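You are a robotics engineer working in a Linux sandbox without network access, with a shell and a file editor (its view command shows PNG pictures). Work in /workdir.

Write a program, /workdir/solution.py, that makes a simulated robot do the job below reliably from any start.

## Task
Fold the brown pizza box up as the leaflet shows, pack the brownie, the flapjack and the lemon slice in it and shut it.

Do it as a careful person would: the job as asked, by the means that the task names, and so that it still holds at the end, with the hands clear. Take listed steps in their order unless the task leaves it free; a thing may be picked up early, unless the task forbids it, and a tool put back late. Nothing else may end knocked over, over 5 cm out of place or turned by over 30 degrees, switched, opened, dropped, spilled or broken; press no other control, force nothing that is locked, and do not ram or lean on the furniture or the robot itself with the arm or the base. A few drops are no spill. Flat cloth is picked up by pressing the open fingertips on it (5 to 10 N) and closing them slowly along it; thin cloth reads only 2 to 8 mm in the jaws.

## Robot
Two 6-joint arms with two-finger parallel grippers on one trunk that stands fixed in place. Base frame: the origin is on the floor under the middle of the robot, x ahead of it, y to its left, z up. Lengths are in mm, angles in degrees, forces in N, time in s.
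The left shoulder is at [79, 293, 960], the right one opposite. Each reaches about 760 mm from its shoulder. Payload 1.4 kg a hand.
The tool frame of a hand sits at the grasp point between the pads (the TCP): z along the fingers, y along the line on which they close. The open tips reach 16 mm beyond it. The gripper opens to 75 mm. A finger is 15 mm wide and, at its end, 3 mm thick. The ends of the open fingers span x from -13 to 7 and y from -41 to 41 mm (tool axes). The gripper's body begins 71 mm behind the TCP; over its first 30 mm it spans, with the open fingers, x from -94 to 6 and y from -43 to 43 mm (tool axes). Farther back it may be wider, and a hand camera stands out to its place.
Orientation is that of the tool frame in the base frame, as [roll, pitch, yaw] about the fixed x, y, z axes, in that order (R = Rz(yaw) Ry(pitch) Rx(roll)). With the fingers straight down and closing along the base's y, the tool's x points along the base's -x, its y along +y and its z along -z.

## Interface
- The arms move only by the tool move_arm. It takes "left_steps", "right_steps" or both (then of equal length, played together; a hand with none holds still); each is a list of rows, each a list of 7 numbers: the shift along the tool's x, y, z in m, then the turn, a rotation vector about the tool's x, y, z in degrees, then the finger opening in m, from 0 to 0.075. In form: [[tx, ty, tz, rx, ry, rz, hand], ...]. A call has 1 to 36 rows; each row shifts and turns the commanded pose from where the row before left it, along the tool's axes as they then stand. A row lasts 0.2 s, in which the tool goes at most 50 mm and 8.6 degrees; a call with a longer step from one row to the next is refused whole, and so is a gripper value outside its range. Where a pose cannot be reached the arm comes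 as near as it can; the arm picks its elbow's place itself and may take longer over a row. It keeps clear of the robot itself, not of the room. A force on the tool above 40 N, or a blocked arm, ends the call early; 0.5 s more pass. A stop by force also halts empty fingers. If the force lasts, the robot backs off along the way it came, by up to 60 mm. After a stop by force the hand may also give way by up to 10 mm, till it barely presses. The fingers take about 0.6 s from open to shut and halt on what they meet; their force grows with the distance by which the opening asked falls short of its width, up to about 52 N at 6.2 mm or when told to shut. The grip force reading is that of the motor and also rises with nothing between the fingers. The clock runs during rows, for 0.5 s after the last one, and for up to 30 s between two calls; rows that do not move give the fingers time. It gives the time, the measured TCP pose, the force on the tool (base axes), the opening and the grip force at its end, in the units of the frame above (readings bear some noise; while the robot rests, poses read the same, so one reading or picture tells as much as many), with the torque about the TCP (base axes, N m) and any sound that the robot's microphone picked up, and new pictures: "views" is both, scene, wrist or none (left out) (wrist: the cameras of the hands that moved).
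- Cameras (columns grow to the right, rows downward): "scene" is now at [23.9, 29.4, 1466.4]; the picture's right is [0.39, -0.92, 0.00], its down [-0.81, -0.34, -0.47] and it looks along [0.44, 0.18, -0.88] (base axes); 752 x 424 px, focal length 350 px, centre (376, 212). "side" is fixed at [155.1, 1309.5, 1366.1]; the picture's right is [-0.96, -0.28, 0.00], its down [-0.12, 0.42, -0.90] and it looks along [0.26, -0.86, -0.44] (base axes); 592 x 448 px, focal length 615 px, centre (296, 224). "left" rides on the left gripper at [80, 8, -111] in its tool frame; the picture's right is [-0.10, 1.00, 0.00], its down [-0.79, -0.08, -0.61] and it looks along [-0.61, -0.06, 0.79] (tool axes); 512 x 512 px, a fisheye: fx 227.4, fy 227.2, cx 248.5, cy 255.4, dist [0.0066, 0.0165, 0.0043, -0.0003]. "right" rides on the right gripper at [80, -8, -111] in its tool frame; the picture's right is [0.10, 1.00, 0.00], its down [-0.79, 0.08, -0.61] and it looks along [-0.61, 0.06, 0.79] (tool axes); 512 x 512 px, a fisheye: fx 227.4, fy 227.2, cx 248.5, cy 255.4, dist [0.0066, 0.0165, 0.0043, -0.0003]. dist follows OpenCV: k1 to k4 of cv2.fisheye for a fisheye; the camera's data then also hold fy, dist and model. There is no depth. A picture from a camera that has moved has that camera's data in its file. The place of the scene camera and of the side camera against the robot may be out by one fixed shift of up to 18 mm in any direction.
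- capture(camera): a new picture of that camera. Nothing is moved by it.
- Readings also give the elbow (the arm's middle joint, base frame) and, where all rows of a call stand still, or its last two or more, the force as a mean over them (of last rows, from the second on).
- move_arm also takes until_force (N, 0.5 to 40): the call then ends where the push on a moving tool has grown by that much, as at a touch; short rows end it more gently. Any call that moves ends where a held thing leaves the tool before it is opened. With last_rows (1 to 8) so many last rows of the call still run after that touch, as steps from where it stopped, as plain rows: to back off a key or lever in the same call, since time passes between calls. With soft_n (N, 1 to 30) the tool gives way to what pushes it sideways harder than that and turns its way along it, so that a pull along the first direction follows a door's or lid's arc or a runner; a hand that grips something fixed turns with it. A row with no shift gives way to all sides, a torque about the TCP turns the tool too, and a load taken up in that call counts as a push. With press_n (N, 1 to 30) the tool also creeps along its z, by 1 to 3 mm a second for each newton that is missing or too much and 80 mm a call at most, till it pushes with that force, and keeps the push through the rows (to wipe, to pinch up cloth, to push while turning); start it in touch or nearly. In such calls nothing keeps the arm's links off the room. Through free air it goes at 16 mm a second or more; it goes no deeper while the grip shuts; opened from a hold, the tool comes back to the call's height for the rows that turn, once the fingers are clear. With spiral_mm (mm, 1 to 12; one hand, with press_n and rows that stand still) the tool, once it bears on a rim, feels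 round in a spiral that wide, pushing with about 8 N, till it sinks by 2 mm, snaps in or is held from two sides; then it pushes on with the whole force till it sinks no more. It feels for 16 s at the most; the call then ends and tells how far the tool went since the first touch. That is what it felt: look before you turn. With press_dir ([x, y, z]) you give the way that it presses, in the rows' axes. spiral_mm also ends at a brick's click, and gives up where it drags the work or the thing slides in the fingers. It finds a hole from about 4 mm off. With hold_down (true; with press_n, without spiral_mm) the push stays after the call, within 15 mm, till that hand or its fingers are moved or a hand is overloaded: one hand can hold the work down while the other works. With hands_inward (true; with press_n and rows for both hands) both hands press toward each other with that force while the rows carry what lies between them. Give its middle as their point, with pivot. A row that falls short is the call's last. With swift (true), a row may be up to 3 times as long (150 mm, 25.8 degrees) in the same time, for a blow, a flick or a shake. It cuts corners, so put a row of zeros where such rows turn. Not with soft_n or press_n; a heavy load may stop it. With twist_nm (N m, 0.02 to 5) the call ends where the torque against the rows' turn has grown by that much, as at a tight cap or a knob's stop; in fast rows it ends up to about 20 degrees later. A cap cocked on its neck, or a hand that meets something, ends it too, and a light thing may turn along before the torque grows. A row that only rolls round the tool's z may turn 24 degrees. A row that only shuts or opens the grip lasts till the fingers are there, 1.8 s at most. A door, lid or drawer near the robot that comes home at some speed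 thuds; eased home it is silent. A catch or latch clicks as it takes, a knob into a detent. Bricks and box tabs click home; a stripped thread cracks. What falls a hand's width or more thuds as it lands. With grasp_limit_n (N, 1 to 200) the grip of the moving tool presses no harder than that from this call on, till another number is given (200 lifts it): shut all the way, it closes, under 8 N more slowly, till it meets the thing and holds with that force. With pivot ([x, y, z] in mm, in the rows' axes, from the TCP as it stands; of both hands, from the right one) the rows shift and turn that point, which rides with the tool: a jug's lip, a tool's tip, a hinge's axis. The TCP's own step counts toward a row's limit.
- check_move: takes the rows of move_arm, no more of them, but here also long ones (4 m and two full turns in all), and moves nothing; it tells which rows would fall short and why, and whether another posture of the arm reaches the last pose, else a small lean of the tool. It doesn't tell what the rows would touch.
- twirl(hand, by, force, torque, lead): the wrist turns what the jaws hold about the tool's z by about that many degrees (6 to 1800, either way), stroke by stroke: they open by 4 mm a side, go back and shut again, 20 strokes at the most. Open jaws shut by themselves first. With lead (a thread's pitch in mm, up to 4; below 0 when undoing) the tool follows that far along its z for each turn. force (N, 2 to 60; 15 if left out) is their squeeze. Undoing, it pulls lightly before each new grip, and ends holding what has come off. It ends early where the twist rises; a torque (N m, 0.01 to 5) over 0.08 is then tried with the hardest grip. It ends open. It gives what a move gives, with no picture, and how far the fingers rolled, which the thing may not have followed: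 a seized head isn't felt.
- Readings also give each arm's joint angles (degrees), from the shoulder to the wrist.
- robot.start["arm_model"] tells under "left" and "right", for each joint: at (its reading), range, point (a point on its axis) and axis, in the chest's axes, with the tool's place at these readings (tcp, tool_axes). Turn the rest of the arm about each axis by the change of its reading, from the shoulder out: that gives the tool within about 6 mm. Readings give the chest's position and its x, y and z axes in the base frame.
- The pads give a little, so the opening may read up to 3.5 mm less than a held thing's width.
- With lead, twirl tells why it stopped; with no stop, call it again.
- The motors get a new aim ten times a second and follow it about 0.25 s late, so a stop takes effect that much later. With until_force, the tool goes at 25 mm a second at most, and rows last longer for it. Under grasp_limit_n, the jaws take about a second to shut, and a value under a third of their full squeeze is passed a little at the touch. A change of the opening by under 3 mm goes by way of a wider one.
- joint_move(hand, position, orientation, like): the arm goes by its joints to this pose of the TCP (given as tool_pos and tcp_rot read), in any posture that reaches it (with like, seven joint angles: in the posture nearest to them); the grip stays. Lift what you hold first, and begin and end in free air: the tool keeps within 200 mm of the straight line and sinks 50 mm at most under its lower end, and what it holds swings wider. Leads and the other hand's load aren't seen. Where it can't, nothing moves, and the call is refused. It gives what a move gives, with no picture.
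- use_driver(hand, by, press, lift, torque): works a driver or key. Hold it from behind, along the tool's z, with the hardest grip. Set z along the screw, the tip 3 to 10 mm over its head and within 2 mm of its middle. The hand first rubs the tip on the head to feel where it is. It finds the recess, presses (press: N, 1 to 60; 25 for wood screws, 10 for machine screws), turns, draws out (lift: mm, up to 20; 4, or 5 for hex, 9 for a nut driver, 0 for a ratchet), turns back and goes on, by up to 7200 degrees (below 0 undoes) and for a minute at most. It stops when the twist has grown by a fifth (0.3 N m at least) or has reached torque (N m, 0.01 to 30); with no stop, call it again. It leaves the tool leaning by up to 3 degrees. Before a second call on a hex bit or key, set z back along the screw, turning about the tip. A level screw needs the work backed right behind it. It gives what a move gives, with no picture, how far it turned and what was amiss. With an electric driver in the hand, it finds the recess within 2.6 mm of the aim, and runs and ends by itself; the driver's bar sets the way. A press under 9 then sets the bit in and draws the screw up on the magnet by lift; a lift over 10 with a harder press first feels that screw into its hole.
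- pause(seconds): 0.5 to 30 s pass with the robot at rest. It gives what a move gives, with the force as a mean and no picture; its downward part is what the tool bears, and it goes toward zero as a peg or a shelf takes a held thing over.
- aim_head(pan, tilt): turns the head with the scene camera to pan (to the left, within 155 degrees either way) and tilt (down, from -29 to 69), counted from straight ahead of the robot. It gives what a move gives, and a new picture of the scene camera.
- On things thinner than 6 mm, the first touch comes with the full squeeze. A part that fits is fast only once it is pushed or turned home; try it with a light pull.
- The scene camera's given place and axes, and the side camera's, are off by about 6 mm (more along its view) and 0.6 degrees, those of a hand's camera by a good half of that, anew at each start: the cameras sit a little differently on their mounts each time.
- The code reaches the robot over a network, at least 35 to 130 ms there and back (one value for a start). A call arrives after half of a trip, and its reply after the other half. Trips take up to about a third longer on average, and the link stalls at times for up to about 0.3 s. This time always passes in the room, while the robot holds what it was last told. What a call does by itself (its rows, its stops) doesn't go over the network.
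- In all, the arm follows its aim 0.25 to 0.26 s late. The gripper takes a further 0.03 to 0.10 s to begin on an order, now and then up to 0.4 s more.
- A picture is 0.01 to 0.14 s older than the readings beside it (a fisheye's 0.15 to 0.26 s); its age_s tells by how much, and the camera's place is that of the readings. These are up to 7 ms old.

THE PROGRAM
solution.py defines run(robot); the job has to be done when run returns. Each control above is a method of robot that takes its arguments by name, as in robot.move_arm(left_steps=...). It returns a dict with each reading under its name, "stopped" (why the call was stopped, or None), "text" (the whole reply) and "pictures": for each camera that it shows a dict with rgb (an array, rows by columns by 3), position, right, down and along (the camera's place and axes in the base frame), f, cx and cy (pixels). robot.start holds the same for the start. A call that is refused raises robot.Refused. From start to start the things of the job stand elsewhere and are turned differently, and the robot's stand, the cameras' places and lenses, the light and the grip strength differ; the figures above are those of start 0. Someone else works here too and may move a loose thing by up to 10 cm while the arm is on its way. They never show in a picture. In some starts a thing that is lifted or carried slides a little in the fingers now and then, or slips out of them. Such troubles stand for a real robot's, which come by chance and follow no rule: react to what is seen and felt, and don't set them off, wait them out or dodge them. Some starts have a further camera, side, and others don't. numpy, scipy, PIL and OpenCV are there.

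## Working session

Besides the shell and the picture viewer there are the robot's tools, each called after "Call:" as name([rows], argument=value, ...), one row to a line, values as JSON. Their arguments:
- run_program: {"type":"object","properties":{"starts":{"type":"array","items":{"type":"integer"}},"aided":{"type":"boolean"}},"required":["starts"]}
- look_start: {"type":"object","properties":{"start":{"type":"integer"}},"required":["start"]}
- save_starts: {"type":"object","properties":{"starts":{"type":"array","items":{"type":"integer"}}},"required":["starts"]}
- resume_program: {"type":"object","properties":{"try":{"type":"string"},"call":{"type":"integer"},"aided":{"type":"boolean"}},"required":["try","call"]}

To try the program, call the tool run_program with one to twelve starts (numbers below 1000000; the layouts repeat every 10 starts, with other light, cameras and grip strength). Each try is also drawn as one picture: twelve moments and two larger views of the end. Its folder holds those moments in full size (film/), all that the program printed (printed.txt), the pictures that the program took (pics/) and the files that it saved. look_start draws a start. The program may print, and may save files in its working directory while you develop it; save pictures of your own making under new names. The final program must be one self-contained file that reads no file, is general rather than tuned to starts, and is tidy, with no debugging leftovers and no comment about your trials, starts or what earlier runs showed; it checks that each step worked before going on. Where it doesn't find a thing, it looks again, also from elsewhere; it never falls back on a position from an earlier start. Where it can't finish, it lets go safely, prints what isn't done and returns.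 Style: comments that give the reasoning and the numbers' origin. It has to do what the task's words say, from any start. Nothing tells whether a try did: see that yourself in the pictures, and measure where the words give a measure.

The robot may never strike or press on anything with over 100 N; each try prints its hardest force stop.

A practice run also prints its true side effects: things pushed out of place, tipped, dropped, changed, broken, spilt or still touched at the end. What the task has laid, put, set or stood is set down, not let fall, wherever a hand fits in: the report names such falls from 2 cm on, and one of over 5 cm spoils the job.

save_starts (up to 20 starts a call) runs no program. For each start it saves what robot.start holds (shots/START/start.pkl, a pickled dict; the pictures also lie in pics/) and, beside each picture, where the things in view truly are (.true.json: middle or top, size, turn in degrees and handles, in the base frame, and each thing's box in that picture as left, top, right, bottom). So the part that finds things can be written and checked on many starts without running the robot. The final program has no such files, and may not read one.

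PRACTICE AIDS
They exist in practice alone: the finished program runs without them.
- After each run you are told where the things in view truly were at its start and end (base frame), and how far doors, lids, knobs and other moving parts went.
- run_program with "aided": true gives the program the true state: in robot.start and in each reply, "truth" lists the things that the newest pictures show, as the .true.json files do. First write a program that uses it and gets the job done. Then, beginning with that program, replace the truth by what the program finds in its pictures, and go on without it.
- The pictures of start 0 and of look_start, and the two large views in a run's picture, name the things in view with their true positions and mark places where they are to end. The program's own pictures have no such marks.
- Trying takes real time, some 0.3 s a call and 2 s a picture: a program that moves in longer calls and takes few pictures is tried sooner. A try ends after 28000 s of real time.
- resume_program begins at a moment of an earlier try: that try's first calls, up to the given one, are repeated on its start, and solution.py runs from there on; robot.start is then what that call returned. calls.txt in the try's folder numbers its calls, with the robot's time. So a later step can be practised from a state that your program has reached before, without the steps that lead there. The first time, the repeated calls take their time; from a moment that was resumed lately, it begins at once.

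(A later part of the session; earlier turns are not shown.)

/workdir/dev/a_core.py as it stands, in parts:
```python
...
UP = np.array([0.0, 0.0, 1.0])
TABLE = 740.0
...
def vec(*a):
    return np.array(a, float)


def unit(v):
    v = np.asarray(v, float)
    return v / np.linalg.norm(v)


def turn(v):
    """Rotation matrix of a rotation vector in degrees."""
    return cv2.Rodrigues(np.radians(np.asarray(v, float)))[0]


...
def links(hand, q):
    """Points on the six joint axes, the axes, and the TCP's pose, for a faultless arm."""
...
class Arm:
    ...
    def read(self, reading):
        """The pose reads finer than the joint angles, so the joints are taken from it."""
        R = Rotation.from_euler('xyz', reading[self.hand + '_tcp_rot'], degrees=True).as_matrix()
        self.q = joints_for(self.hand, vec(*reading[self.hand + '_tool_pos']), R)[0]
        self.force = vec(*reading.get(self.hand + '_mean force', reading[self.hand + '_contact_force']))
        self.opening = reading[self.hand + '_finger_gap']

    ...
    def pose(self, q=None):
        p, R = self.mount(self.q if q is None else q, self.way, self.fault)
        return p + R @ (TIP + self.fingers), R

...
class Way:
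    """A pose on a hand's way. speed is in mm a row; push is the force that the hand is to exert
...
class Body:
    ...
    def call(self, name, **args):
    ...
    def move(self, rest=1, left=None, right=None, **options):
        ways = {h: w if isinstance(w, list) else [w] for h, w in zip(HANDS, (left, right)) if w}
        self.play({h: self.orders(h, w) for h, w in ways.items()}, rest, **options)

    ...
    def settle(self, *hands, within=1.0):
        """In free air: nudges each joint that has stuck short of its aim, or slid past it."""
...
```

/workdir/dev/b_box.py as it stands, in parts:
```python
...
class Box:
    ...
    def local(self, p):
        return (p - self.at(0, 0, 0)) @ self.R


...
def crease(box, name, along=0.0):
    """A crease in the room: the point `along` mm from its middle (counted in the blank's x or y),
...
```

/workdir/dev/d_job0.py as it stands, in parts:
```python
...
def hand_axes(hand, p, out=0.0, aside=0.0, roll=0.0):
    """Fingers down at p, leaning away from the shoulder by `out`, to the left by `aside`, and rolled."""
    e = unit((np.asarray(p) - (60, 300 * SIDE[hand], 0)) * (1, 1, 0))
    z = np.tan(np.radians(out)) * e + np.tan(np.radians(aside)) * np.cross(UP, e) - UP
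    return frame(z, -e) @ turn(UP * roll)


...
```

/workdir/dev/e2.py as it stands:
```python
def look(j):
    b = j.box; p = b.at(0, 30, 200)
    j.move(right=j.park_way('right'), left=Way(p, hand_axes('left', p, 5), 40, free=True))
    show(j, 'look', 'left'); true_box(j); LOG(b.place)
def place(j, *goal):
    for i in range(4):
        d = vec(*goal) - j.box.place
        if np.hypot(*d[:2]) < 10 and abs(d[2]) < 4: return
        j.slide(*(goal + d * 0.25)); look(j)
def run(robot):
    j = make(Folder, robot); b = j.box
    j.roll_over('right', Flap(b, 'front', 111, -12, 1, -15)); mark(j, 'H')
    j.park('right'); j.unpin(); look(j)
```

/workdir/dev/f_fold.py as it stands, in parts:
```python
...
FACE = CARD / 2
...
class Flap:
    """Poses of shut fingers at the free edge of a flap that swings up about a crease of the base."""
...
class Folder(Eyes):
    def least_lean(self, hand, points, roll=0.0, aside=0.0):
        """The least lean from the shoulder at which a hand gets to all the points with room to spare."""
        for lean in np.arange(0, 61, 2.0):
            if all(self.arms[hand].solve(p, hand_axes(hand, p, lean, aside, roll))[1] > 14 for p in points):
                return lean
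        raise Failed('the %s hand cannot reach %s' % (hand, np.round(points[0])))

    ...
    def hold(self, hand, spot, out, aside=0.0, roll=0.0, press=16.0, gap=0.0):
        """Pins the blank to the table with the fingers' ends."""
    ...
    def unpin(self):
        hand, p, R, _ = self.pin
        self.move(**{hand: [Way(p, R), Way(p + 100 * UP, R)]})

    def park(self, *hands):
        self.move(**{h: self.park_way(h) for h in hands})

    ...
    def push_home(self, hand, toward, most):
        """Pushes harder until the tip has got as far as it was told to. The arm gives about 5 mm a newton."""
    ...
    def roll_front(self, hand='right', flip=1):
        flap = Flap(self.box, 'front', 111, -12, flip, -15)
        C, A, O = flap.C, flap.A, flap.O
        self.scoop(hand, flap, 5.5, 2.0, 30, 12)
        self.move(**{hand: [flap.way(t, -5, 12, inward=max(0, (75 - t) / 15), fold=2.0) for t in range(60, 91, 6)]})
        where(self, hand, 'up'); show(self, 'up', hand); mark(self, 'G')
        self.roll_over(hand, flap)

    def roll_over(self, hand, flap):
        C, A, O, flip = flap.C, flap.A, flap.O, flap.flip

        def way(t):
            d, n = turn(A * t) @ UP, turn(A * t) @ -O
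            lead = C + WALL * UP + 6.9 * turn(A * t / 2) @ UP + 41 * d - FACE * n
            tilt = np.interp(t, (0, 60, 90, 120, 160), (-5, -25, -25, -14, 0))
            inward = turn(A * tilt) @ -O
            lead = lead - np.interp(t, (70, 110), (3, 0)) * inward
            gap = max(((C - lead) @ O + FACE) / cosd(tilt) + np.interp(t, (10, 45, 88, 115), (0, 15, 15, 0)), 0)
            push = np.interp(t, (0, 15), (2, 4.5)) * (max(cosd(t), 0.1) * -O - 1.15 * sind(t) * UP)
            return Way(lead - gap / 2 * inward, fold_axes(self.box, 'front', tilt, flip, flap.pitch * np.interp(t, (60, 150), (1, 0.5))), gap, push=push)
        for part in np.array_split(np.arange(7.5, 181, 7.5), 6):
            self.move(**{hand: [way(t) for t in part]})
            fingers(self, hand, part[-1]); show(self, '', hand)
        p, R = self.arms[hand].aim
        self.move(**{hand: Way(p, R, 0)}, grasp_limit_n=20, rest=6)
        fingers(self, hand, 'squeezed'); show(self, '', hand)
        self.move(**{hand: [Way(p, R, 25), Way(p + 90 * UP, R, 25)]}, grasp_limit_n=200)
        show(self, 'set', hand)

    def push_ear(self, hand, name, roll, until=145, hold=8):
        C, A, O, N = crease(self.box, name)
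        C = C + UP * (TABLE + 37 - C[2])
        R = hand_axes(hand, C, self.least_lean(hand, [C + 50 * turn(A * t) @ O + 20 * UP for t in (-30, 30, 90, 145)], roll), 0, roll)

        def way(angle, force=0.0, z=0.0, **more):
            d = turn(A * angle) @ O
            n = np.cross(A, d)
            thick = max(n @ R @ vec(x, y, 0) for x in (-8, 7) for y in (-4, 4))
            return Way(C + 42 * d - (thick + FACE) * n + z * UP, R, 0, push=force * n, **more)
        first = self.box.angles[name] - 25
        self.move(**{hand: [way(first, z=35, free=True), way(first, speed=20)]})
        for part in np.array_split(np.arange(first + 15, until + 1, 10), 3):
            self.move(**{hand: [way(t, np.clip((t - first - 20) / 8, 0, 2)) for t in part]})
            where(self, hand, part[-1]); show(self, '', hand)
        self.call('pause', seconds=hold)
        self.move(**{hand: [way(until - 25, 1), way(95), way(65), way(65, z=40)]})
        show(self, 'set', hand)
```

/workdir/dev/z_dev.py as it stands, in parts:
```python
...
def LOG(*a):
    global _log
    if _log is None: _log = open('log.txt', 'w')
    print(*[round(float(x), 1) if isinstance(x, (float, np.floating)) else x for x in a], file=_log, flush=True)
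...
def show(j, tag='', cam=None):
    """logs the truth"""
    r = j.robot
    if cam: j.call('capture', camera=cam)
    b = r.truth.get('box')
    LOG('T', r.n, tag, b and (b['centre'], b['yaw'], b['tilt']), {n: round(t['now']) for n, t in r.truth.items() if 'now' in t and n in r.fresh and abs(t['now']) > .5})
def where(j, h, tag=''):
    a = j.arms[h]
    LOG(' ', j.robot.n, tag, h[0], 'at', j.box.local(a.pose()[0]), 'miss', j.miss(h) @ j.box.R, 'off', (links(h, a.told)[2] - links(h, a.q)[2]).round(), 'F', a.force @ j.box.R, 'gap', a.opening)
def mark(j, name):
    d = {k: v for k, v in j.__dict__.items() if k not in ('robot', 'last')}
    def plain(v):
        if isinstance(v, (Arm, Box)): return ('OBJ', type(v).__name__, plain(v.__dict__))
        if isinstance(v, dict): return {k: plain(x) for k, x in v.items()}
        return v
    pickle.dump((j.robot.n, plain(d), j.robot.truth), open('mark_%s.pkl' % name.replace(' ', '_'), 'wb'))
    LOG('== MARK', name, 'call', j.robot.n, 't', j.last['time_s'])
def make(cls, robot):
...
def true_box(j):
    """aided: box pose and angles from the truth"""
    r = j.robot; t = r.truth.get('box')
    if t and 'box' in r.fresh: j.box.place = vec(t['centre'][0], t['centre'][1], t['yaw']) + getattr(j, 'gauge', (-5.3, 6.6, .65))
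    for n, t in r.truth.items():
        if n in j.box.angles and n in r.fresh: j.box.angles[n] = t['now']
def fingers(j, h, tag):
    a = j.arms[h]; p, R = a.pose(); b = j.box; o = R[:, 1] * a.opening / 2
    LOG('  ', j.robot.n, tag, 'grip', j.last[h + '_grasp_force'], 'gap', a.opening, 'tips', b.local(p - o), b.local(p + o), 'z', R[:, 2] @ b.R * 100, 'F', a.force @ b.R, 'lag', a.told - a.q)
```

Call:
resume_program(try="052_start4", call=175, aided=true)

```text
start 4: the program ran to its end; ended at 379 s after 20 calls; force stops 0; side effects: none; picture: runs/053_start4/film.png
truly, at the start (base frame, mm): brown pizza box middle [389.0, 133.0, 741.0], turned -11.0 degrees; brownie middle [327.0, -165.0, 750.0], turned 137.0 degrees; brown pizza box inside top [389.0, 135.0, 743.0], turned -11.0 degrees; flapjack middle [475.0, -177.0, 750.0], turned 128.0 degrees; lemon slice middle [594.0, -144.0, 750.0], turned 126.0 degrees; brown pizza box left side middle [273.0, 156.0, 741.0], turned to 0.0 degrees (shut 90.0, open 0.0); brown pizza box back wall middle [412.0, 254.0, 741.0], turned to -0.0 degrees (shut 90.0, open 0.0); brown pizza box left back ear middle [296.0, 276.0, 741.0], turned to 0.0 degrees (shut 90.0, open 0.0); brown pizza box right side middle [505.0, 110.0, 741.0], turned to 0.0 degrees (shut 90.0, open 0.0); brown pizza box front wall middle [365.0, 12.0, 741.0], turned to -0.0 degrees (shut 90.0, open 0.0); brown pizza box left front ear middle [249.0, 35.0, 741.0], turned to -0.0 degrees (shut 90.0, open 0.0); brown pizza box right back ear middle [528.0, 230.0, 741.0], turned to 0.0 degrees (shut 90.0, open 0.0); brown pizza box wall top middle [359.0, -17.0, 741.0], turned to -0.0 degrees (shut 90.0, open 0.0); brown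 pizza box lid middle [435.0, 370.0, 741.0], turned to 0.0 degrees (shut 90.0, open 0.0); brown pizza box left lid wing middle [330.0, 394.0, 741.0], turned to 0.0 degrees (shut 90.0, open 0.0); brown pizza box inner wall middle [353.0, -46.0, 741.0], turned to -0.0 degrees (shut 90.0, open 0.0)
truly, at the end (base frame, mm): brown pizza box middle [428.0, 109.0, 741.0], turned 3.0 degrees; brownie middle [327.0, -165.0, 750.0], turned 137.0 degrees; brown pizza box inside top [427.0, 111.0, 743.0], turned 3.0 degrees; flapjack middle [475.0, -177.0, 750.0], turned 128.0 degrees; lemon slice middle [594.0, -144.0, 750.0], turned 126.0 degrees; brown pizza box inner wall middle [434.0, -3.0, 807.0], turned to 69.4 degrees (shut 90.0, open 0.0); brown pizza box right back ear middle [486.0, 207.0, 769.0], turned to 88.4 degrees (shut 90.0, open 0.0); brown pizza box left side middle [335.0, 104.0, 768.0], turned to 87.1 degrees (shut 90.0, open 0.0); brown pizza box right side middle [520.0, 115.0, 768.0], turned to 87.0 degrees (shut 90.0, open 0.0); brown pizza box left back ear middle [328.0, 226.0, 768.0], turned to 0.9 degrees (shut 90.0, open 0.0); brown pizza box back wall middle [420.0, 232.0, 742.0], turned to 0.2 degrees (shut 90.0, open 0.0); brown pizza box left front ear middle [370.0, 10.0, 769.0], turned to 85.1 degrees (shut 90.0, open 0.0); brown pizza box wall top middle [435.0, -21.0, 787.0], turned to 17.1 degrees (shut 90.0, open 0.0); brown pizza box right front ear middle [497.0, 18.0, 769.0], turned to 85.3 degrees (shut 90.0, open 0.0); brown pizza box front wall middle [434.0, -4.0, 763.0], turned to 51.9 degrees (shut 90.0, open 0.0); brown pizza box lid middle [414.0, 350.0, 742.0], turned to -0.2 degrees (shut 90.0, open 0.0)
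truly, parts that move: brown pizza box left side turns from 90 (shut) to 0 (open) degrees: 0 at the start, 0 to 146.7 on the way, 87.1 at the end; brown pizza box back wall turns from 90 (shut) to 0 (open) degrees: -0 at the start, -3.4 to 0.2 on the way, 0.2 at the end; brown pizza box left back ear turns from 90 (shut) to 0 (open) degrees: 0 at the start, -27.9 to 16.6 on the way, 0.9 at the end; brown pizza box right side turns from 90 (shut) to 0 (open) degrees: 0 at the start, 0 to 145.4 on the way, 87 at the end; brown pizza box front wall turns from 90 (shut) to 0 (open) degrees: -0 at the start, -0.2 to 93.6 on the way, 51.9 at the end; brown pizza box left front ear turns from 90 (shut) to 0 (open) degrees: -0 at the start, -27.9 to 142.9 on the way, 85.1 at the end; brown pizza box right back ear turns from 90 (shut) to 0 (open) degrees: 0 at the start, -25.3 to 149.3 on the way, 88.4 at the end; brown pizza box wall top turns from 90 (shut) to 0 (open) degrees: -0 at the start, -0.7 to 53.4 on the way, 17.1 at the end
```

```bash
cd /workdir; ./lg 230; dev/vw . -c 106,60,406,400 -k 1.1 -n 4 right
```

```text
 176 30 grip 0.1 gap 28.6 tips [-14.2 -98.7 87.] [-14.5 -71.2 94.8] z [25.1 26.7 -93.1] F [5.7 1. 2.2] lag [0.1 -1.2 1.3 -2.7 -2.5 1.1]
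T 177 ([427, 109, 741], 3, 0) {side- 80, be- 1, side+ 78, front 94, fe- 112, be+ 88, top 18, inner 13, fe+ 106}
 178 60 grip 0.6 gap 56.2 tips [-13.9 -104.4 54.9] [-14. -53.8 79.4] z [25. 42.2 -87.1] F [1.3 -0.1 5.7] lag [-0.3 1.2 2. -0.1 -0.2 0.]
T 179 ([427, 109, 741], 3, 0) {side- 80, be- 1, side+ 78, front 93, fe- 111, be+ 88, top 46, inner 14, fe+ 106}
 180 90 grip 0.7 gap 64.8 tips [-12.6 -105.4 36.6] [-13. -47.3 65.4] z [21.1 43.5 -87.5] F [-4.7 -4. 8.9] lag [-0.2 3.3 0.2 1.3 2.1 -1.1]
T 181 ([427, 109, 741], 3, 0) {side- 81, be- 1, side+ 81, front 93, fe- 110, be+ 88, top 53, inner 25, fe+ 110}
 182 120 grip 5.6 gap 45.7 tips [-11.7 -94.8 44.7] [-12. -50.9 57.3] z [15.9 27.4 -94.8] F [-4.9 -8.4 13.4] lag [1. 4.2 1.2 -1.4 3.6 -0.1]
T 183 ([427, 109, 741], 3, 0) {side- 82, be- 1, side+ 82, front 92, fe- 108, be+ 88, top 38, inner 56, fe+ 108}
 184 150 grip 30.8 gap 35.4 tips [-11.7 -95.2 48.6] [-11.9 -60. 52.7] z [11.6 11.5 -98.6] F [-3.3 -6.4 14.2] lag [1.2 4.7 1.2 -3.2 3.7 0.8]
T 185 ([427, 109, 741], 3, 0) {side- 83, be- 1, side+ 83, front 92, fe- 101, be+ 88, top 10, inner 95, fe+ 101}
 186 180 grip 24 gap 11.2 tips [-11.9 -95.1 44.1] [-11.9 -83.9 44.4] z [13.6 2.8 -99.] F [2.8 2.2 10.6] lag [-0.1 1.9 1.8 -4.2 1.2 -0.5]
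T 187 ([427, 109, 741], 3, 0) {side- 87, be- 1, side+ 87, front 90, fe- 90, be+ 88, top 38, inner 124, fe+ 90}
 188 squeezed grip 22.5 gap 11.3 tips [-11.5 -95.9 44.1] [-11.4 -84.6 44.5] z [13.6 2.8 -99.] F [0.2 0.7 8.7] lag [-0.1 2. 1.8 -3.8 1.6 -0.5]
T 189 ([428, 109, 741], 3, 0) {side- 87, be- 1, side+ 87, front 90, fe- 90, be+ 88, top 40, inner 124, fe+ 90}
T 191 set ([428, 109, 741], 3, 0) {side- 87, be- 1, side+ 87, front 52, fe- 85, be+ 88, top 17, inner 69, fe+ 85}
== MARK H call 191 t 370.1
T 195 look ([428, 109, 741], 3, 0) {side- 87, be- 1, side+ 87, front 52, fe- 85, be+ 88, top 17, inner 69, fe+ 85}
[422.7 115.6 3.6]
/workdir/runs/053_start4 ['214_right', '216_right', '218_right', '220_right', '222_right', '224_right', '226_right', '228_right', '231_right']
```

View /workdir/tmp/a.png

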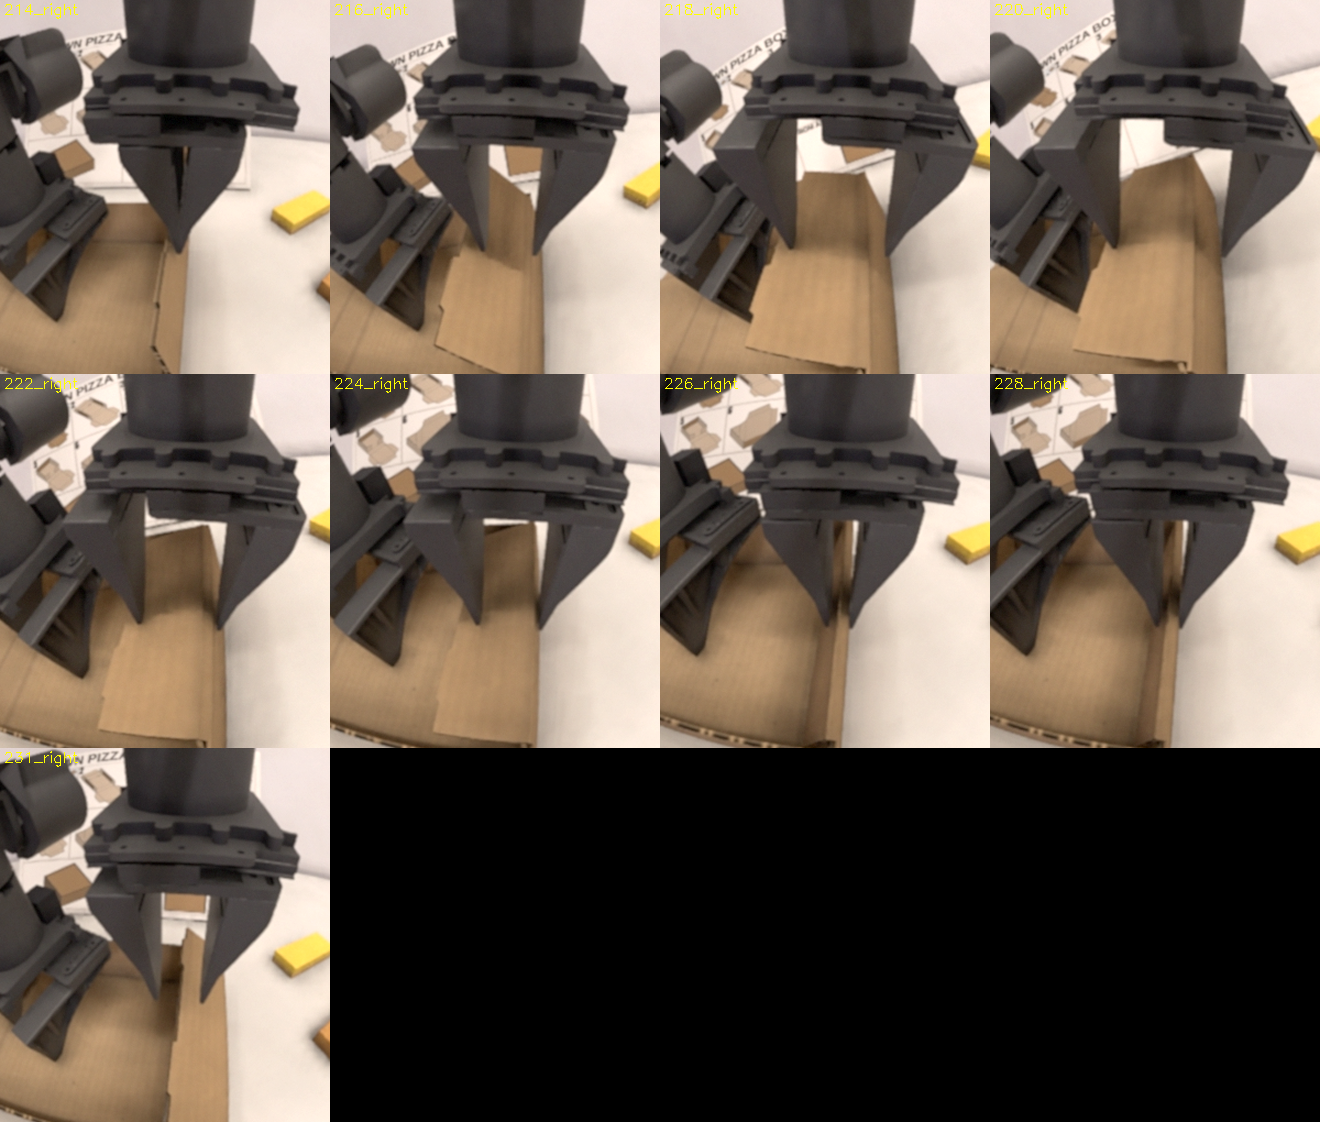

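```bash
cd /workdir/dev; python3 - <<'E'
s=open('f_fold.py').read()
a=s.index("    def push_ear")
s=s[:a]+'''    def push_ear(self, hand, name, roll, until=143, hold=8):
        C, A, O, N = crease(self.box, name)
        C = C + A * (TABLE + 20 - C[2]) / A[2]
        R = hand_axes(hand, C, self.least_lean(hand, [C + 50 * turn(A * t) @ O + 40 * UP for t in (-30, 30, 90, 145)], roll), 0, roll)
        outer = -np.sign(R[:, 1] @ N)
        corners = [R @ vec(7, outer * y, -h) for h in (0, 28) for y in (15, 18 + 0.27 * h)]

        def way(angle, force=0.0, z=0.0, **more):
            d = turn(A * angle) @ O
            n = np.cross(A, d)
            r = np.interp(angle, (30, 90), (48, 43))
            return Way(C + r * d - (max(n @ c for c in corners) + FACE) * n - (d @ corners[0]) * d + z * UP, R, 30, push=force * n, **more)
        first = self.box.angles[name] - 16
        self.move(**{hand: [way(first, z=50, free=True), way(first, z=40)]})
        self.settle(hand, within=2)
        self.move(**{hand: way(first, speed=15)})
        for part in np.array_split(np.arange(first + 10, until + 1, 8), 4):
            self.move(**{hand: [way(t, np.clip((t - first - 12) / 8, 0, 1.8)) for t in part]})
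            where(self, hand, part[-1]); show(self, '', hand)
        self.call('pause', seconds=hold)
        self.move(**{hand: [way(until - 25, 1), way(95), way(65), way(65, z=55)]})
        show(self, 'set', hand)
        # The side has been pushed outward on the way: a push on the corner stands it up again.
        corner = C + 20 * UP - 6 * O
        inward = unit(N * (1, 1, 0))
        p = corner - 7 * inward
        self.move(**{hand: [Way(p - 18 * inward + 35 * UP, R, 0), Way(p - 18 * inward, R, speed=20), Way(p, R, speed=8),
                            Way(p + 5 * inward, R, push=3.5 * inward)]}, rest=4)
        where(self, hand, 'nudge'); show(self, '', hand)
        self.move(**{hand: [Way(p - 15 * inward, R), Way(p - 15 * inward + 40 * UP, R)]})
        show(self, 'set', hand)
'''
s=s.replace("""            fingers(self, hand, part[-1]); show(self, '', hand)
""","""            if part[-1] > 80:
                self.push_home(hand, -UP, 8)
            fingers(self, hand, part[-1]); show(self, '', hand)
""")
open('f_fold.py','w').write(s)
open('e2.py','w').write(open('e.py').read().split('def run')[0]+'''def run(robot):
    j = make(Folder, robot); b = j.box
    j.park('left'); j.hold('right', (0, -70), 22, 0, 0, gap=70)
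    j.push_ear('left', 'back ear+', -75)
    j.push_ear('left', 'back ear-', -100)
    j.park('left'); j.unpin(); look(j); mark(j, 'E')
    j.hold('left', (0, 50), 10, 0, 0, gap=70)
    j.push_ear('right', 'front ear+', 90)
    j.push_ear('right', 'front ear-', 100)
    true_box(j); mark(j, 'F')
    j.roll_front(); mark(j, 'H')
    j.park('right'); j.unpin(); look(j); mark(j, 'I')
''')
E
../mk -r 052 D f_fold.py e2.py && ./dry
```

```text
resume 052_start4 call 113
right run:894 push_ear:804 3 [543.  38. 815.] [29. 65. 43. 53. 87. 82.]
right run:894 push_ear:807 4 [540.  37. 820.] [29. 64. 45. 53. 87. 82.]
right run:895 push_ear:791 11 [514.  35. 819.] [30. 59. 53. 53. 88. 83.]
right run:897 roll_front:753 roll_over:775 8 [414.  19. 843.] [40. 56. 50. 70. 94. 32.]
right run:898 park:683 13 [435. -33. 862.] [33. 51. 55. 70. 94. 29.]
dry ok
```

```bash
cd /workdir/dev; python3 - <<'E'
s=open('f_fold.py').read()
s=s.replace("""        p = corner - 7 * inward
""","""        p = corner - 7 * inward
        R = hand_axes(hand, p, self.least_lean(hand, [p - 18 * inward + 40 * UP], roll), 0, roll)
""")
open('f_fold.py','w').write(s)
E
../mk -r 052 D f_fold.py e2.py && ./dry
```

```text
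resume 052_start4 call 113
right run:898 roll_front:753 roll_over:775 8 [414.  19. 843.] [40. 56. 50. 70. 94. 32.]
right run:899 park:683 13 [435. -33. 862.] [33. 51. 55. 70. 94. 29.]
dry ok
```

Call:
resume_program(try="052_start4", call=113, aided=true)

```text
start 4: the program ran to its end; ended at 417 s after 115 calls; force stops 0; side effects: none; picture: runs/054_start4/film.png
truly, at the start (base frame, mm): brown pizza box middle [389.0, 133.0, 741.0], turned -11.0 degrees; brownie middle [327.0, -165.0, 750.0], turned 137.0 degrees; brown pizza box inside top [389.0, 135.0, 743.0], turned -11.0 degrees; flapjack middle [475.0, -177.0, 750.0], turned 128.0 degrees; lemon slice middle [594.0, -144.0, 750.0], turned 126.0 degrees; brown pizza box left side middle [273.0, 156.0, 741.0], turned to 0.0 degrees (shut 90.0, open 0.0); brown pizza box back wall middle [412.0, 254.0, 741.0], turned to -0.0 degrees (shut 90.0, open 0.0); brown pizza box left back ear middle [296.0, 276.0, 741.0], turned to 0.0 degrees (shut 90.0, open 0.0); brown pizza box right side middle [505.0, 110.0, 741.0], turned to 0.0 degrees (shut 90.0, open 0.0); brown pizza box front wall middle [365.0, 12.0, 741.0], turned to -0.0 degrees (shut 90.0, open 0.0); brown pizza box left front ear middle [249.0, 35.0, 741.0], turned to -0.0 degrees (shut 90.0, open 0.0); brown pizza box right back ear middle [528.0, 230.0, 741.0], turned to 0.0 degrees (shut 90.0, open 0.0); brown pizza box wall top middle [359.0, -17.0, 741.0], turned to -0.0 degrees (shut 90.0, open 0.0); brown pizza box lid middle [435.0, 370.0, 741.0], turned to 0.0 degrees (shut 90.0, open 0.0); brown pizza box left lid wing middle [330.0, 394.0, 741.0], turned to 0.0 degrees (shut 90.0, open 0.0); brown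 pizza box inner wall middle [353.0, -46.0, 741.0], turned to -0.0 degrees (shut 90.0, open 0.0)
truly, at the end (base frame, mm): brown pizza box middle [423.0, 106.0, 742.0], turned 5.0 degrees; brownie middle [327.0, -165.0, 750.0], turned 137.0 degrees; brown pizza box inside top [423.0, 108.0, 743.0], turned 5.0 degrees; flapjack middle [475.0, -177.0, 750.0], turned 128.0 degrees; lemon slice middle [594.0, -144.0, 750.0], turned 126.0 degrees; brown pizza box right back ear middle [479.0, 207.0, 770.0], turned to 85.0 degrees (shut 90.0, open 0.0); brown pizza box left back ear middle [352.0, 196.0, 769.0], turned to 85.7 degrees (shut 90.0, open 0.0); brown pizza box left side middle [331.0, 99.0, 768.0], turned to 87.8 degrees (shut 90.0, open 0.0); brown pizza box right side middle [516.0, 114.0, 768.0], turned to 87.0 degrees (shut 90.0, open 0.0); brown pizza box left front ear middle [368.0, 8.0, 769.0], turned to 90.2 degrees (shut 90.0, open 0.0); brown pizza box right front ear middle [494.0, 18.0, 770.0], turned to 88.4 degrees (shut 90.0, open 0.0); brown pizza box back wall middle [413.0, 229.0, 742.0], turned to 0.1 degrees (shut 90.0, open 0.0); brown pizza box front wall middle [433.0, -16.0, 742.0], turned to -0.0 degrees (shut 90.0, open 0.0); brown pizza box wall top middle [436.0, -46.0, 742.0], turned to 0.2 degrees (shut 90.0, open 0.0); brown pizza box inner wall middle [438.0, -75.0, 742.0], turned to 0.2 degrees (shut 90.0, open 0.0); brown pizza box lid middle [403.0, 347.0, 742.0], turned to -0.2 degrees (shut 90.0, open 0.0)
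truly, parts that move: brown pizza box left side turns from 90 (shut) to 0 (open) degrees: 0 at the start, 0 to 146.7 on the way, 87.8 at the end; brown pizza box back wall turns from 90 (shut) to 0 (open) degrees: -0 at the start, -0 to 0.2 on the way, 0.1 at the end; brown pizza box left back ear turns from 90 (shut) to 0 (open) degrees: 0 at the start, -27.9 to 144.9 on the way, 85.7 at the end; brown pizza box right side turns from 90 (shut) to 0 (open) degrees: 0 at the start, 0 to 145.4 on the way, 87 at the end; brown pizza box front wall turns from 90 (shut) to 0 (open) degrees: -0 at the start, -0.1 to 0.1 on the way, -0 at the end; brown pizza box left front ear turns from 90 (shut) to 0 (open) degrees: -0 at the start, -27.9 to 152.2 on the way, 90.2 at the end; brown pizza box right back ear turns from 90 (shut) to 0 (open) degrees: 0 at the start, -25.3 to 144 on the way, 85 at the end; brown pizza box wall top turns from 90 (shut) to 0 (open) degrees: -0 at the start, -0.3 to 0.3 on the way, 0.2 at the end
```

```bash
cd /workdir; ./lg 150
```

```text
 120 22.6 l at [57.8 152.6 12.5] miss [-10.8 0.1 -7.8] off [-0. -5. 11.] F [6.3 0.3 -1.6] gap 30
T 121 ([423, 106, 741], 5, 0) {side- 86, side+ 86, fe- -13, be+ 31, fe+ -11}
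 122 62.6 l at [38.8 129.4 16.1] miss [-6.5 -1.2 -6.] off [3. -8. 11.] F [5. 0.1 -2.5] gap 30
T 123 ([423, 106, 741], 5, 0) {side- 86, side+ 85, fe- -13, be+ 68, fe+ -11}
 124 102.6 l at [40.1 104. 17.9] miss [-0.1 -1.7 -4.5] off [8. -10. 7.] F [-3.1 2.4 -0.8] gap 30
T 125 ([423, 106, 741], 5, 0) {side- 86, be- -13, side+ 81, fe- -13, be+ 105, fe+ -11}
 126 142.6 l at [59.8 75.4 23.5] miss [10.1 -3.7 1.8] off [2. -6. -3.] F [-6.2 2.1 1.] gap 30
T 127 ([423, 106, 741], 5, 0) {side- 86, be- -13, side+ 76, fe- -13, be+ 143, fe+ -11}
T 130 set ([423, 106, 741], 5, 0) {side- 86, be- -13, side+ 77, fe- -13, be+ 85, fe+ -11}
 131 nudge l at [98.8 87.7 32.1] miss [3.8 0.6 -6.4] off [-29. -5. 8.] F [10.9 -0.3 -1.6] gap 0.2
T 132 ([423, 106, 741], 5, 0) {side- 86, side+ 92, fe- -13, be+ 85, fe+ -11}
T 134 set ([423, 106, 741], 5, 0) {side- 86, side+ 87, fe- -13, be+ 85, fe+ -11}
 138 21.2 l at [-54.6 139.6 19.] miss [7.3 -1.4 -1.5] off [8. 0. 1.] F [-4.7 1.6 0.8] gap 30.2
T 139 ([423, 106, 741], 5, 0) {side- 88, be- 26, fe- -13, be+ 85, fe+ -11}
 140 61.2 l at [-31. 116.6 20.7] miss [6.8 -2.5 -1.3] off [2. -6. 0.] F [-3.9 1.7 0.8] gap 30
T 141 ([423, 106, 741], 5, 0) {side- 88, be- 65, side+ 87, fe- -13, be+ 85, fe+ -11}
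 142 101.2 l at [-32. 84.3 21.5] miss [2. -3.9 -0.8] off [-4. -6. -2.] F [-3.5 2.8 0.9] gap 30
T 143 ([423, 106, 741], 5, 0) {side- 85, be- 105, side+ 87, fe- -13, be+ 85, fe+ -11}
 144 141.2 l at [-50.4 63.5 19.4] miss [-5.4 -1.9 -2.1] off [-4. -6. 7.] F [5.7 0.2 -1.2] gap 30
T 145 ([423, 106, 741], 5, 0) {side- 82, be- 144, side+ 87, fe- -13, be+ 85, fe+ -11}
T 148 set ([423, 106, 741], 5, 0) {side- 81, be- 86, side+ 87, fe- -13, be+ 85, fe+ -11}
 149 nudge l at [-96.2 87.3 37.3] miss [-1.4 0.2 -1.3] off [30. 0. 4.] F [-8.2 1.1 2.1] gap 0.2
T 150 ([423, 106, 741], 5, 0) {side- 92, be- 86, side+ 87, fe- -13, be+ 85, fe+ -11}
T 152 set ([423, 106, 741], 5, 0) {side- 88, be- 86, side+ 87, fe- -13, be+ 85, fe+ -11}
T 156 look ([423, 106, 741], 5, 0) {side- 88, be- 86, side+ 87, fe- -13, be+ 85, fe+ -11}
[417.7 112.6 5.7]
== MARK E call 156 t 310.4
 163 22.6 r at [59.4 -149.4 11.4] miss [-14.4 4.5 -8.2] off [2. 3. 13.] F [7. 1.7 -2.4] gap 29.9
T 164 ([423, 106, 741], 5, 0) {side- 88, be- 86, side+ 90, fe- -13, be+ 85, fe+ 34}
 165 62.6 r at [35.2 -122.7 15.8] miss [-9.9 6.3 -5.5] off [3. 6. 16.] F [6. 0.5 -1.9] gap 29.8
T 166 ([423, 106, 741], 5, 0) {side- 88, be- 86, side+ 87, fe- -13, be+ 85, fe+ 73}
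 167 102.6 r at [42. -89.3 24.1] miss [0.3 10.8 2.6] off [2. 3. -3.] F [-4.7 -3.7 0.4] gap 29.8
T 168 ([423, 106, 741], 5, 0) {side- 88, be- 86, side+ 75, fe- -13, be+ 85, fe+ 112}
 169 142.6 r at [63.2 -65.7 26.6] miss [8.3 8.9 5.8] off [2. 1. -4.] F [-7. -4.3 0.9] gap 29.8
T 170 ([423, 106, 741], 5, 0) {side- 88, be- 86, side+ 74, fe- -13, be+ 85, fe+ 148}
T 173 set ([423, 106, 741], 5, 0) {side- 88, be- 86, side+ 74, fe- -13, be+ 85, fe+ 88}
 174 nudge r at [97.9 -80.9 51.7] miss [3.2 6.2 13.1] off [-29. -5. -15.] F [5.5 0.2 2.] gap 0.3
T 175 ([423, 106, 741], 5, 0) {side- 88, be- 86, side+ 92, fe- -13, be+ 85, fe+ 88}
T 177 set ([423, 106, 741], 5, 0) {side- 88, be- 86, side+ 87, fe- -13, be+ 85, fe+ 88}
 181 20.9 r at [-50.3 -133.4 20.4] miss [11.1 3.2 0.5] off [6. -1. -2.] F [-4.8 -2.1 0.4] gap 29.9
T 182 ([423, 106, 741], 5, 0) {side- 87, be- 86, side+ 87, fe- 30, be+ 85, fe+ 88}
 183 60.9 r at [-27.1 -108.5 23.5] miss [10.3 6.2 2.5] off [-3. 6. -4.] F [-5. -4.5 0.5] gap 29.8
T 184 ([423, 106, 741], 5, 0) {side- 86, be- 86, side+ 87, fe- 69, be+ 85, fe+ 88}
 185 100.9 r at [-30.6 -74.4 24.] miss [3. 9.7 2.9] off [-6. 3. -5.] F [-6.2 -4.8 0.8] gap 29.8
T 186 ([423, 106, 741], 5, 0) {side- 84, be- 86, side+ 87, fe- 109, be+ 85, fe+ 88}
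 187 140.9 r at [-54.2 -55. 17.8] miss [-8.2 4.9 -2.8] off [-8. -0. -1.] F [3.1 1.7 0.5] gap 29.8
T 188 ([423, 106, 741], 5, 0) {side- 82, be- 86, side+ 87, fe- 151, be+ 85, fe+ 88}
T 191 set ([423, 106, 741], 5, 0) {side- 82, be- 86, side+ 87, fe- 90, be+ 85, fe+ 88}
 192 nudge r at [-95.7 -88.1 37.6] miss [-1.2 -1. -1.] off [29. 6. 1.] F [-8.1 -2.4 1.5] gap 0.1
T 193 ([423, 106, 741], 5, 0) {side- 92, be- 86, side+ 87, fe- 90, be+ 85, fe+ 88}
T 195 set ([423, 106, 741], 5, 0) {side- 88, be- 86, side+ 87, fe- 90, be+ 85, fe+ 88}
== MARK F call 195 t 374.6
 199 engaged r at [-11.4 -206.8 1.8] miss [0.6 3.8 3.2] off [-3. 33. -12.] F [-2.5 -7.2 5.8] gap 0.1
 200 lifted r at [-10.5 -158.9 54.1] miss [1.5 37.5 -4.2] off [3. 1. 12.] F [6.1 2.8 -1.4] gap 0.1
T 201 lifted ([423, 106, 741], 5, 0) {side- 88, be- 86, side+ 87, fe- 90, be+ 85, fe+ 88}
 203 under r at [-14.2 -206.3 2.9] miss [-2.2 3.8 -3.3] off [4. 19. 13.] F [6. -2. -2.] gap 0.1
T 204 under ([423, 107, 741], 5, 0) {side- 88, be- 86, side+ 87, fe- 90, be+ 85, fe+ 88}
 205 second r at [-7.8 -143. 81.] miss [4.2 23. 4.1] off [8. 4. 17.] F [1.9 -0.1 -1.7] gap 0.1
T 206 second ([423, 107, 741], 5, 0) {side- 88, be- 86, side+ 87, fe- 90, be+ 85, fe+ 88}
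 207 up r at [-12.6 -84.6 99.8] miss [-0.6 16.4 0.8] off [0. -1. -3.] F [-6.4 -5.4 -0.7] gap 0.1
T 208 up ([423, 107, 741], 5, 0) {side- 88, be- 86, side+ 87, fe- 90, be+ 85, fe+ 88}
== MARK G call 208 t 394.4
 209 30 grip 0.1 gap 28.4 tips [-18.6 -88.7 78.9] [-19. -61.7 87.6] z [24.3 30.1 -92.2] F [4.7 3.6 -0.7] lag [-0.7 -1.9 0.1 -0. -0.9 0.3]
T 210 ([423, 107, 741], 5, 0) {side- 88, be- 86, side+ 87, fe- 90, be+ 85, fe+ 88}
 211 60 grip 0 gap 55.2 tips [-26.3 -113.8 38.3] [-25.5 -63.3 60.6] z [21.5 39.1 -89.5] F [0.4 0.6 1.8] lag [-0.5 1. 0.6 -0.8 -0.8 0.5]
T 212 ([423, 107, 741], 5, 0) {side- 88, be- 86, side+ 87, fe- 90, be+ 85, fe+ 88}
 213 90 grip 0.1 gap 64.5 tips [-23.9 -118.1 11.4] [-23.6 -58.4 35.8] z [17.9 37.2 -91.1] F [-5.6 -3.3 1.1] lag [-0.4 0.9 -0.7 0.7 -0.3 -0.3]
T 214 ([423, 107, 741], 5, 0) {side- 88, be- 86, side+ 87, fe- 90, be+ 85, fe+ 88}
 215 120 grip 0.1 gap 44.5 tips [-21.2 -102.3 11.5] [-21.7 -58.8 20.8] z [14.9 20.8 -96.7] F [-5.2 -4.3 1.6] lag [-0. 1.3 -1.1 1.1 0.3 -0.]
T 216 ([423, 106, 741], 5, 0) {side- 88, be- 86, side+ 87, fe- 90, be+ 85, fe+ 88}
 217 150 grip 0.1 gap 29.7 tips [-16.5 -95.5 10.1] [-16.9 -65.8 12.] z [12.3 6.2 -99.] F [-6.7 -4.3 1.5] lag [0. 1.6 -1.6 1.4 0.6 0.6]
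T 218 ([423, 106, 741], 5, 0) {side- 88, be- 86, side+ 87, fe- 90, be+ 85, fe+ 88}
 219 180 grip 0 gap 9.7 tips [-15.4 -95.6 6.4] [-15.4 -85.9 6.6] z [12.2 2.9 -99.2] F [6.9 4.9 -1.6] lag [-0.3 -1.3 -1.1 1. 1.6 -0.3]
T 220 ([423, 106, 741], 5, 0) {side- 88, be- 86, side+ 87, fe- 90, be+ 85, fe+ 88}
 221 squeezed grip 42.7 gap 0 tips [-14.4 -92.3 6.5] [-14.4 -92.3 6.5] z [12.5 2.6 -99.2] F [4. 3.6 -1.9] lag [-0.3 -1.2 -1.2 1.5 1.7 -0.3]
T 222 ([423, 106, 741], 5, 0) {side- 88, be- 86, side+ 87, fe- 90, be+ 85, fe+ 88}
T 224 set ([423, 106, 741], 5, 0) {side- 88, be- 86, side+ 87, fe- 90, be+ 85, fe+ 88}
== MARK H call 224 t 408.7
T 228 look ([423, 106, 742], 5, 0) {side- 88, be- 86, side+ 87, fe- 90, be+ 85, fe+ 88}
[417.7 112.6 5.7]
== MARK I call 228 t 417.1
```

```bash
cd /workdir/dev; python3 - <<'E'
open('e2.py','w').write(open('e.py').read().split('def run')[0]+'''def run(robot):
    j = make(Folder, robot); b = j.box; h = 'right'
    flap = Flap(b, 'front', 111, -12, 1, 0); way = flap.way
    for tilt, down, shove in ((7,2,5.5),(7,4,7),(0,3,5.5),(-5,3,5.5),(-12,3,5.5),(-20,3,5.5),(-30,3,5.5),(-20,3,4),(-12,3,7)):
        j.move(right=[way(0, tilt, off=10, z=40, free=True), way(0, tilt, off=10, z=8, speed=20)])
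        j.settle(h, within=2)
        j.move(right=[way(0, tilt, off=8, speed=4), way(0, tilt, off=8, down=down)]); z0 = b.local(j.arms[h].pose()[0])[2]
        j.move(right=[way(0, tilt, down=down, inward=1, speed=4), way(0, tilt, down=down, inward=shove)]); p1 = b.local(j.arms[h].pose()[0])
        j.move(right=[way(t, tilt, z=2, inward=shove, fold=1.6 * t / 15) for t in (3, 6, 9, 12, 15)])
        a = j.arms[h]; LOG(tilt, down, shove, 'z0', z0, p1, b.local(a.pose()[0]), (links(h, a.told)[2] - links(h, a.q)[2]).round())
        show(j, '', h)
        p, R = a.pose()
        j.move(right=[Way(p + 5 * UP, R), Way(p + 25 * UP + 20 * flap.O, R)])
''')
E
../mk -r 054 F f_fold.py e2.py && ./dry
```

```text
resume 054_start4 call 195
dry ok
```

Call:
resume_program(try="054_start4", call=195, aided=true)

```text
start 4: the program ran to its end; ended at 471 s after 75 calls; force stops 0; side effects: bake box is still touched; picture: runs/055_start4/film.png
truly, at the start (base frame, mm): brown pizza box middle [389.0, 133.0, 741.0], turned -11.0 degrees; brownie middle [327.0, -165.0, 750.0], turned 137.0 degrees; brown pizza box inside top [389.0, 135.0, 743.0], turned -11.0 degrees; flapjack middle [475.0, -177.0, 750.0], turned 128.0 degrees; lemon slice middle [594.0, -144.0, 750.0], turned 126.0 degrees; brown pizza box left side middle [273.0, 156.0, 741.0], turned to 0.0 degrees (shut 90.0, open 0.0); brown pizza box back wall middle [412.0, 254.0, 741.0], turned to -0.0 degrees (shut 90.0, open 0.0); brown pizza box left back ear middle [296.0, 276.0, 741.0], turned to 0.0 degrees (shut 90.0, open 0.0); brown pizza box right side middle [505.0, 110.0, 741.0], turned to 0.0 degrees (shut 90.0, open 0.0); brown pizza box front wall middle [365.0, 12.0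, 741.0], turned to -0.0 degrees (shut 90.0, open 0.0); brown pizza box left front ear middle [249.0, 35.0, 741.0], turned to -0.0 degrees (shut 90.0, open 0.0); brown pizza box right back ear middle [528.0, 230.0, 741.0], turned to 0.0 degrees (shut 90.0, open 0.0); brown pizza box wall top middle [359.0, -17.0, 741.0], turned to -0.0 degrees (shut 90.0, open 0.0); brown pizza box lid middle [435.0, 370.0, 741.0], turned to 0.0 degrees (shut 90.0, open 0.0); brown pizza box left lid wing middle [330.0, 394.0, 741.0], turned to 0.0 degrees (shut 90.0, open 0.0); brown pizza box inner wall middle [353.0, -46.0, 741.0], turned to -0.0 degrees (shut 90.0, open 0.0)
truly, at the end (base frame, mm): brown pizza box middle [423.0, 107.0, 741.0], turned 5.0 degrees; brownie middle [327.0, -165.0, 750.0], turned 137.0 degrees; brown pizza box inside top [423.0, 109.0, 743.0], turned 5.0 degrees; flapjack middle [476.0, -177.0, 750.0], turned 127.0 degrees; lemon slice middle [594.0, -144.0, 750.0], turned 126.0 degrees; brown pizza box left back ear middle [352.0, 197.0, 769.0], turned to 85.6 degrees (shut 90.0, open 0.0); brown pizza box back wall middle [413.0, 230.0, 741.0], turned to 0.2 degrees (shut 90.0, open 0.0); brown pizza box inner wall middle [438.0, -75.0, 742.0], turned to 0.2 degrees (shut 90.0, open 0.0); brown pizza box right back ear middle [479.0, 208.0, 769.0], turned to 85.0 degrees (shut 90.0, open 0.0); brown pizza box left side middle [331.0, 99.0, 768.0], turned to 87.7 degrees (shut 90.0, open 0.0); brown pizza box wall top middle [436.0, -46.0, 742.0], turned to 0.2 degrees (shut 90.0, open 0.0); brown pizza box right side middle [516.0, 115.0, 768.0], turned to 86.9 degrees (shut 90.0, open 0.0); brown pizza box front wall middle [434.0, -16.0, 742.0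], turned to -0.0 degrees (shut 90.0, open 0.0); brown pizza box left front ear middle [368.0, 9.0, 769.0], turned to 90.2 degrees (shut 90.0, open 0.0); brown pizza box right front ear middle [495.0, 19.0, 770.0], turned to 88.3 degrees (shut 90.0, open 0.0); brown pizza box lid middle [403.0, 348.0, 742.0], turned to -0.2 degrees (shut 90.0, open 0.0)
truly, parts that move: brown pizza box left side turns from 90 (shut) to 0 (open) degrees: 0 at the start, 0 to 92 on the way, 87.7 at the end; brown pizza box back wall turns from 90 (shut) to 0 (open) degrees: -0 at the start, -0 to 0.2 on the way, 0.2 at the end; brown pizza box left back ear turns from 90 (shut) to 0 (open) degrees: 0 at the start, -12.8 to 144.9 on the way, 85.6 at the end; brown pizza box right side turns from 90 (shut) to 0 (open) degrees: 0 at the start, 0 to 92 on the way, 86.9 at the end; brown pizza box front wall turns from 90 (shut) to 0 (open) degrees: -0 at the start, -0 to 9.9 on the way, -0 at the end; brown pizza box left front ear turns from 90 (shut) to 0 (open) degrees: -0 at the start, -13.4 to 152.2 on the way, 90.2 at the end; brown pizza box right back ear turns from 90 (shut) to 0 (open) degrees: 0 at the start, -11.4 to 144 on the way, 85 at the end; brown pizza box wall top turns from 90 (shut) to 0 (open) degrees: -0 at the start, -0.2 to 7 on the way, 0.2 at the end
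```

```bash
cd /workdir; ./lg 150 | sed 's/side. 8.,//g; s/[fb]e. [89].,*//g'
```

```text
7 2 5.5 z0 1.3 [-9.1 -206.7 1.5] [-9. -202.5 29.1] [3. 37. 20.]
T 203 ([423, 107, 741], 5, 0) {   front 8,   top 6, inner 5, }
7 4 7 z0 1.3 [-8.2 -208. 1.3] [-8.1 -201.7 27.2] [3. 43. 21.]
T 210 ([423, 107, 741], 5, 0) {   front 7,   top 6, inner 6, }
0 3 5.5 z0 1.1 [-12.6 -206.6 1.4] [-12. -202.1 30.2] [6. 35. 23.]
T 219 ([423, 107, 741], 5, 0) {   front 9,   top 6, inner 6, }
-5 3 5.5 z0 1 [-12.1 -206.4 1.7] [-11.9 -200.9 30.6] [7. 30. 23.]
T 227 ([423, 107, 741], 5, 0) {   front 9,   top 6, inner 5, }
-12 3 5.5 z0 1.8 [-11.3 -208.5 2.] [-9.2 -177. 36.6] [5. 5. 18.]
T 236 ([423, 107, 741], 5, 0) {     top 1, inner 1, }
-20 3 5.5 z0 1.3 [-8.2 -206.7 2.2] [-7.1 -201.5 31.2] [-1. 26. 25.]
T 243 ([423, 107, 741], 5, 0) {   front 10,   top 7, inner 6, }
-30 3 5.5 z0 1.6 [-9.8 -207.2 2.4] [-12.7 -183.2 39.2] [5. 5. 18.]
T 252 ([423, 107, 741], 5, 0) {     }
-20 3 4 z0 1.6 [-12.1 -212.8 2.] [-11.7 -186.4 37.1] [6. 5. 18.]
T 261 ([423, 107, 741], 5, 0) {   front 1,   top 1, }
-12 3 7 z0 1.5 [-9.8 -205.9 1.8] [-9.3 -201.4 30.2] [1. 36. 26.]
T 269 ([423, 107, 741], 5, 0) {   front 9,   top 7, inner 6, }
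```

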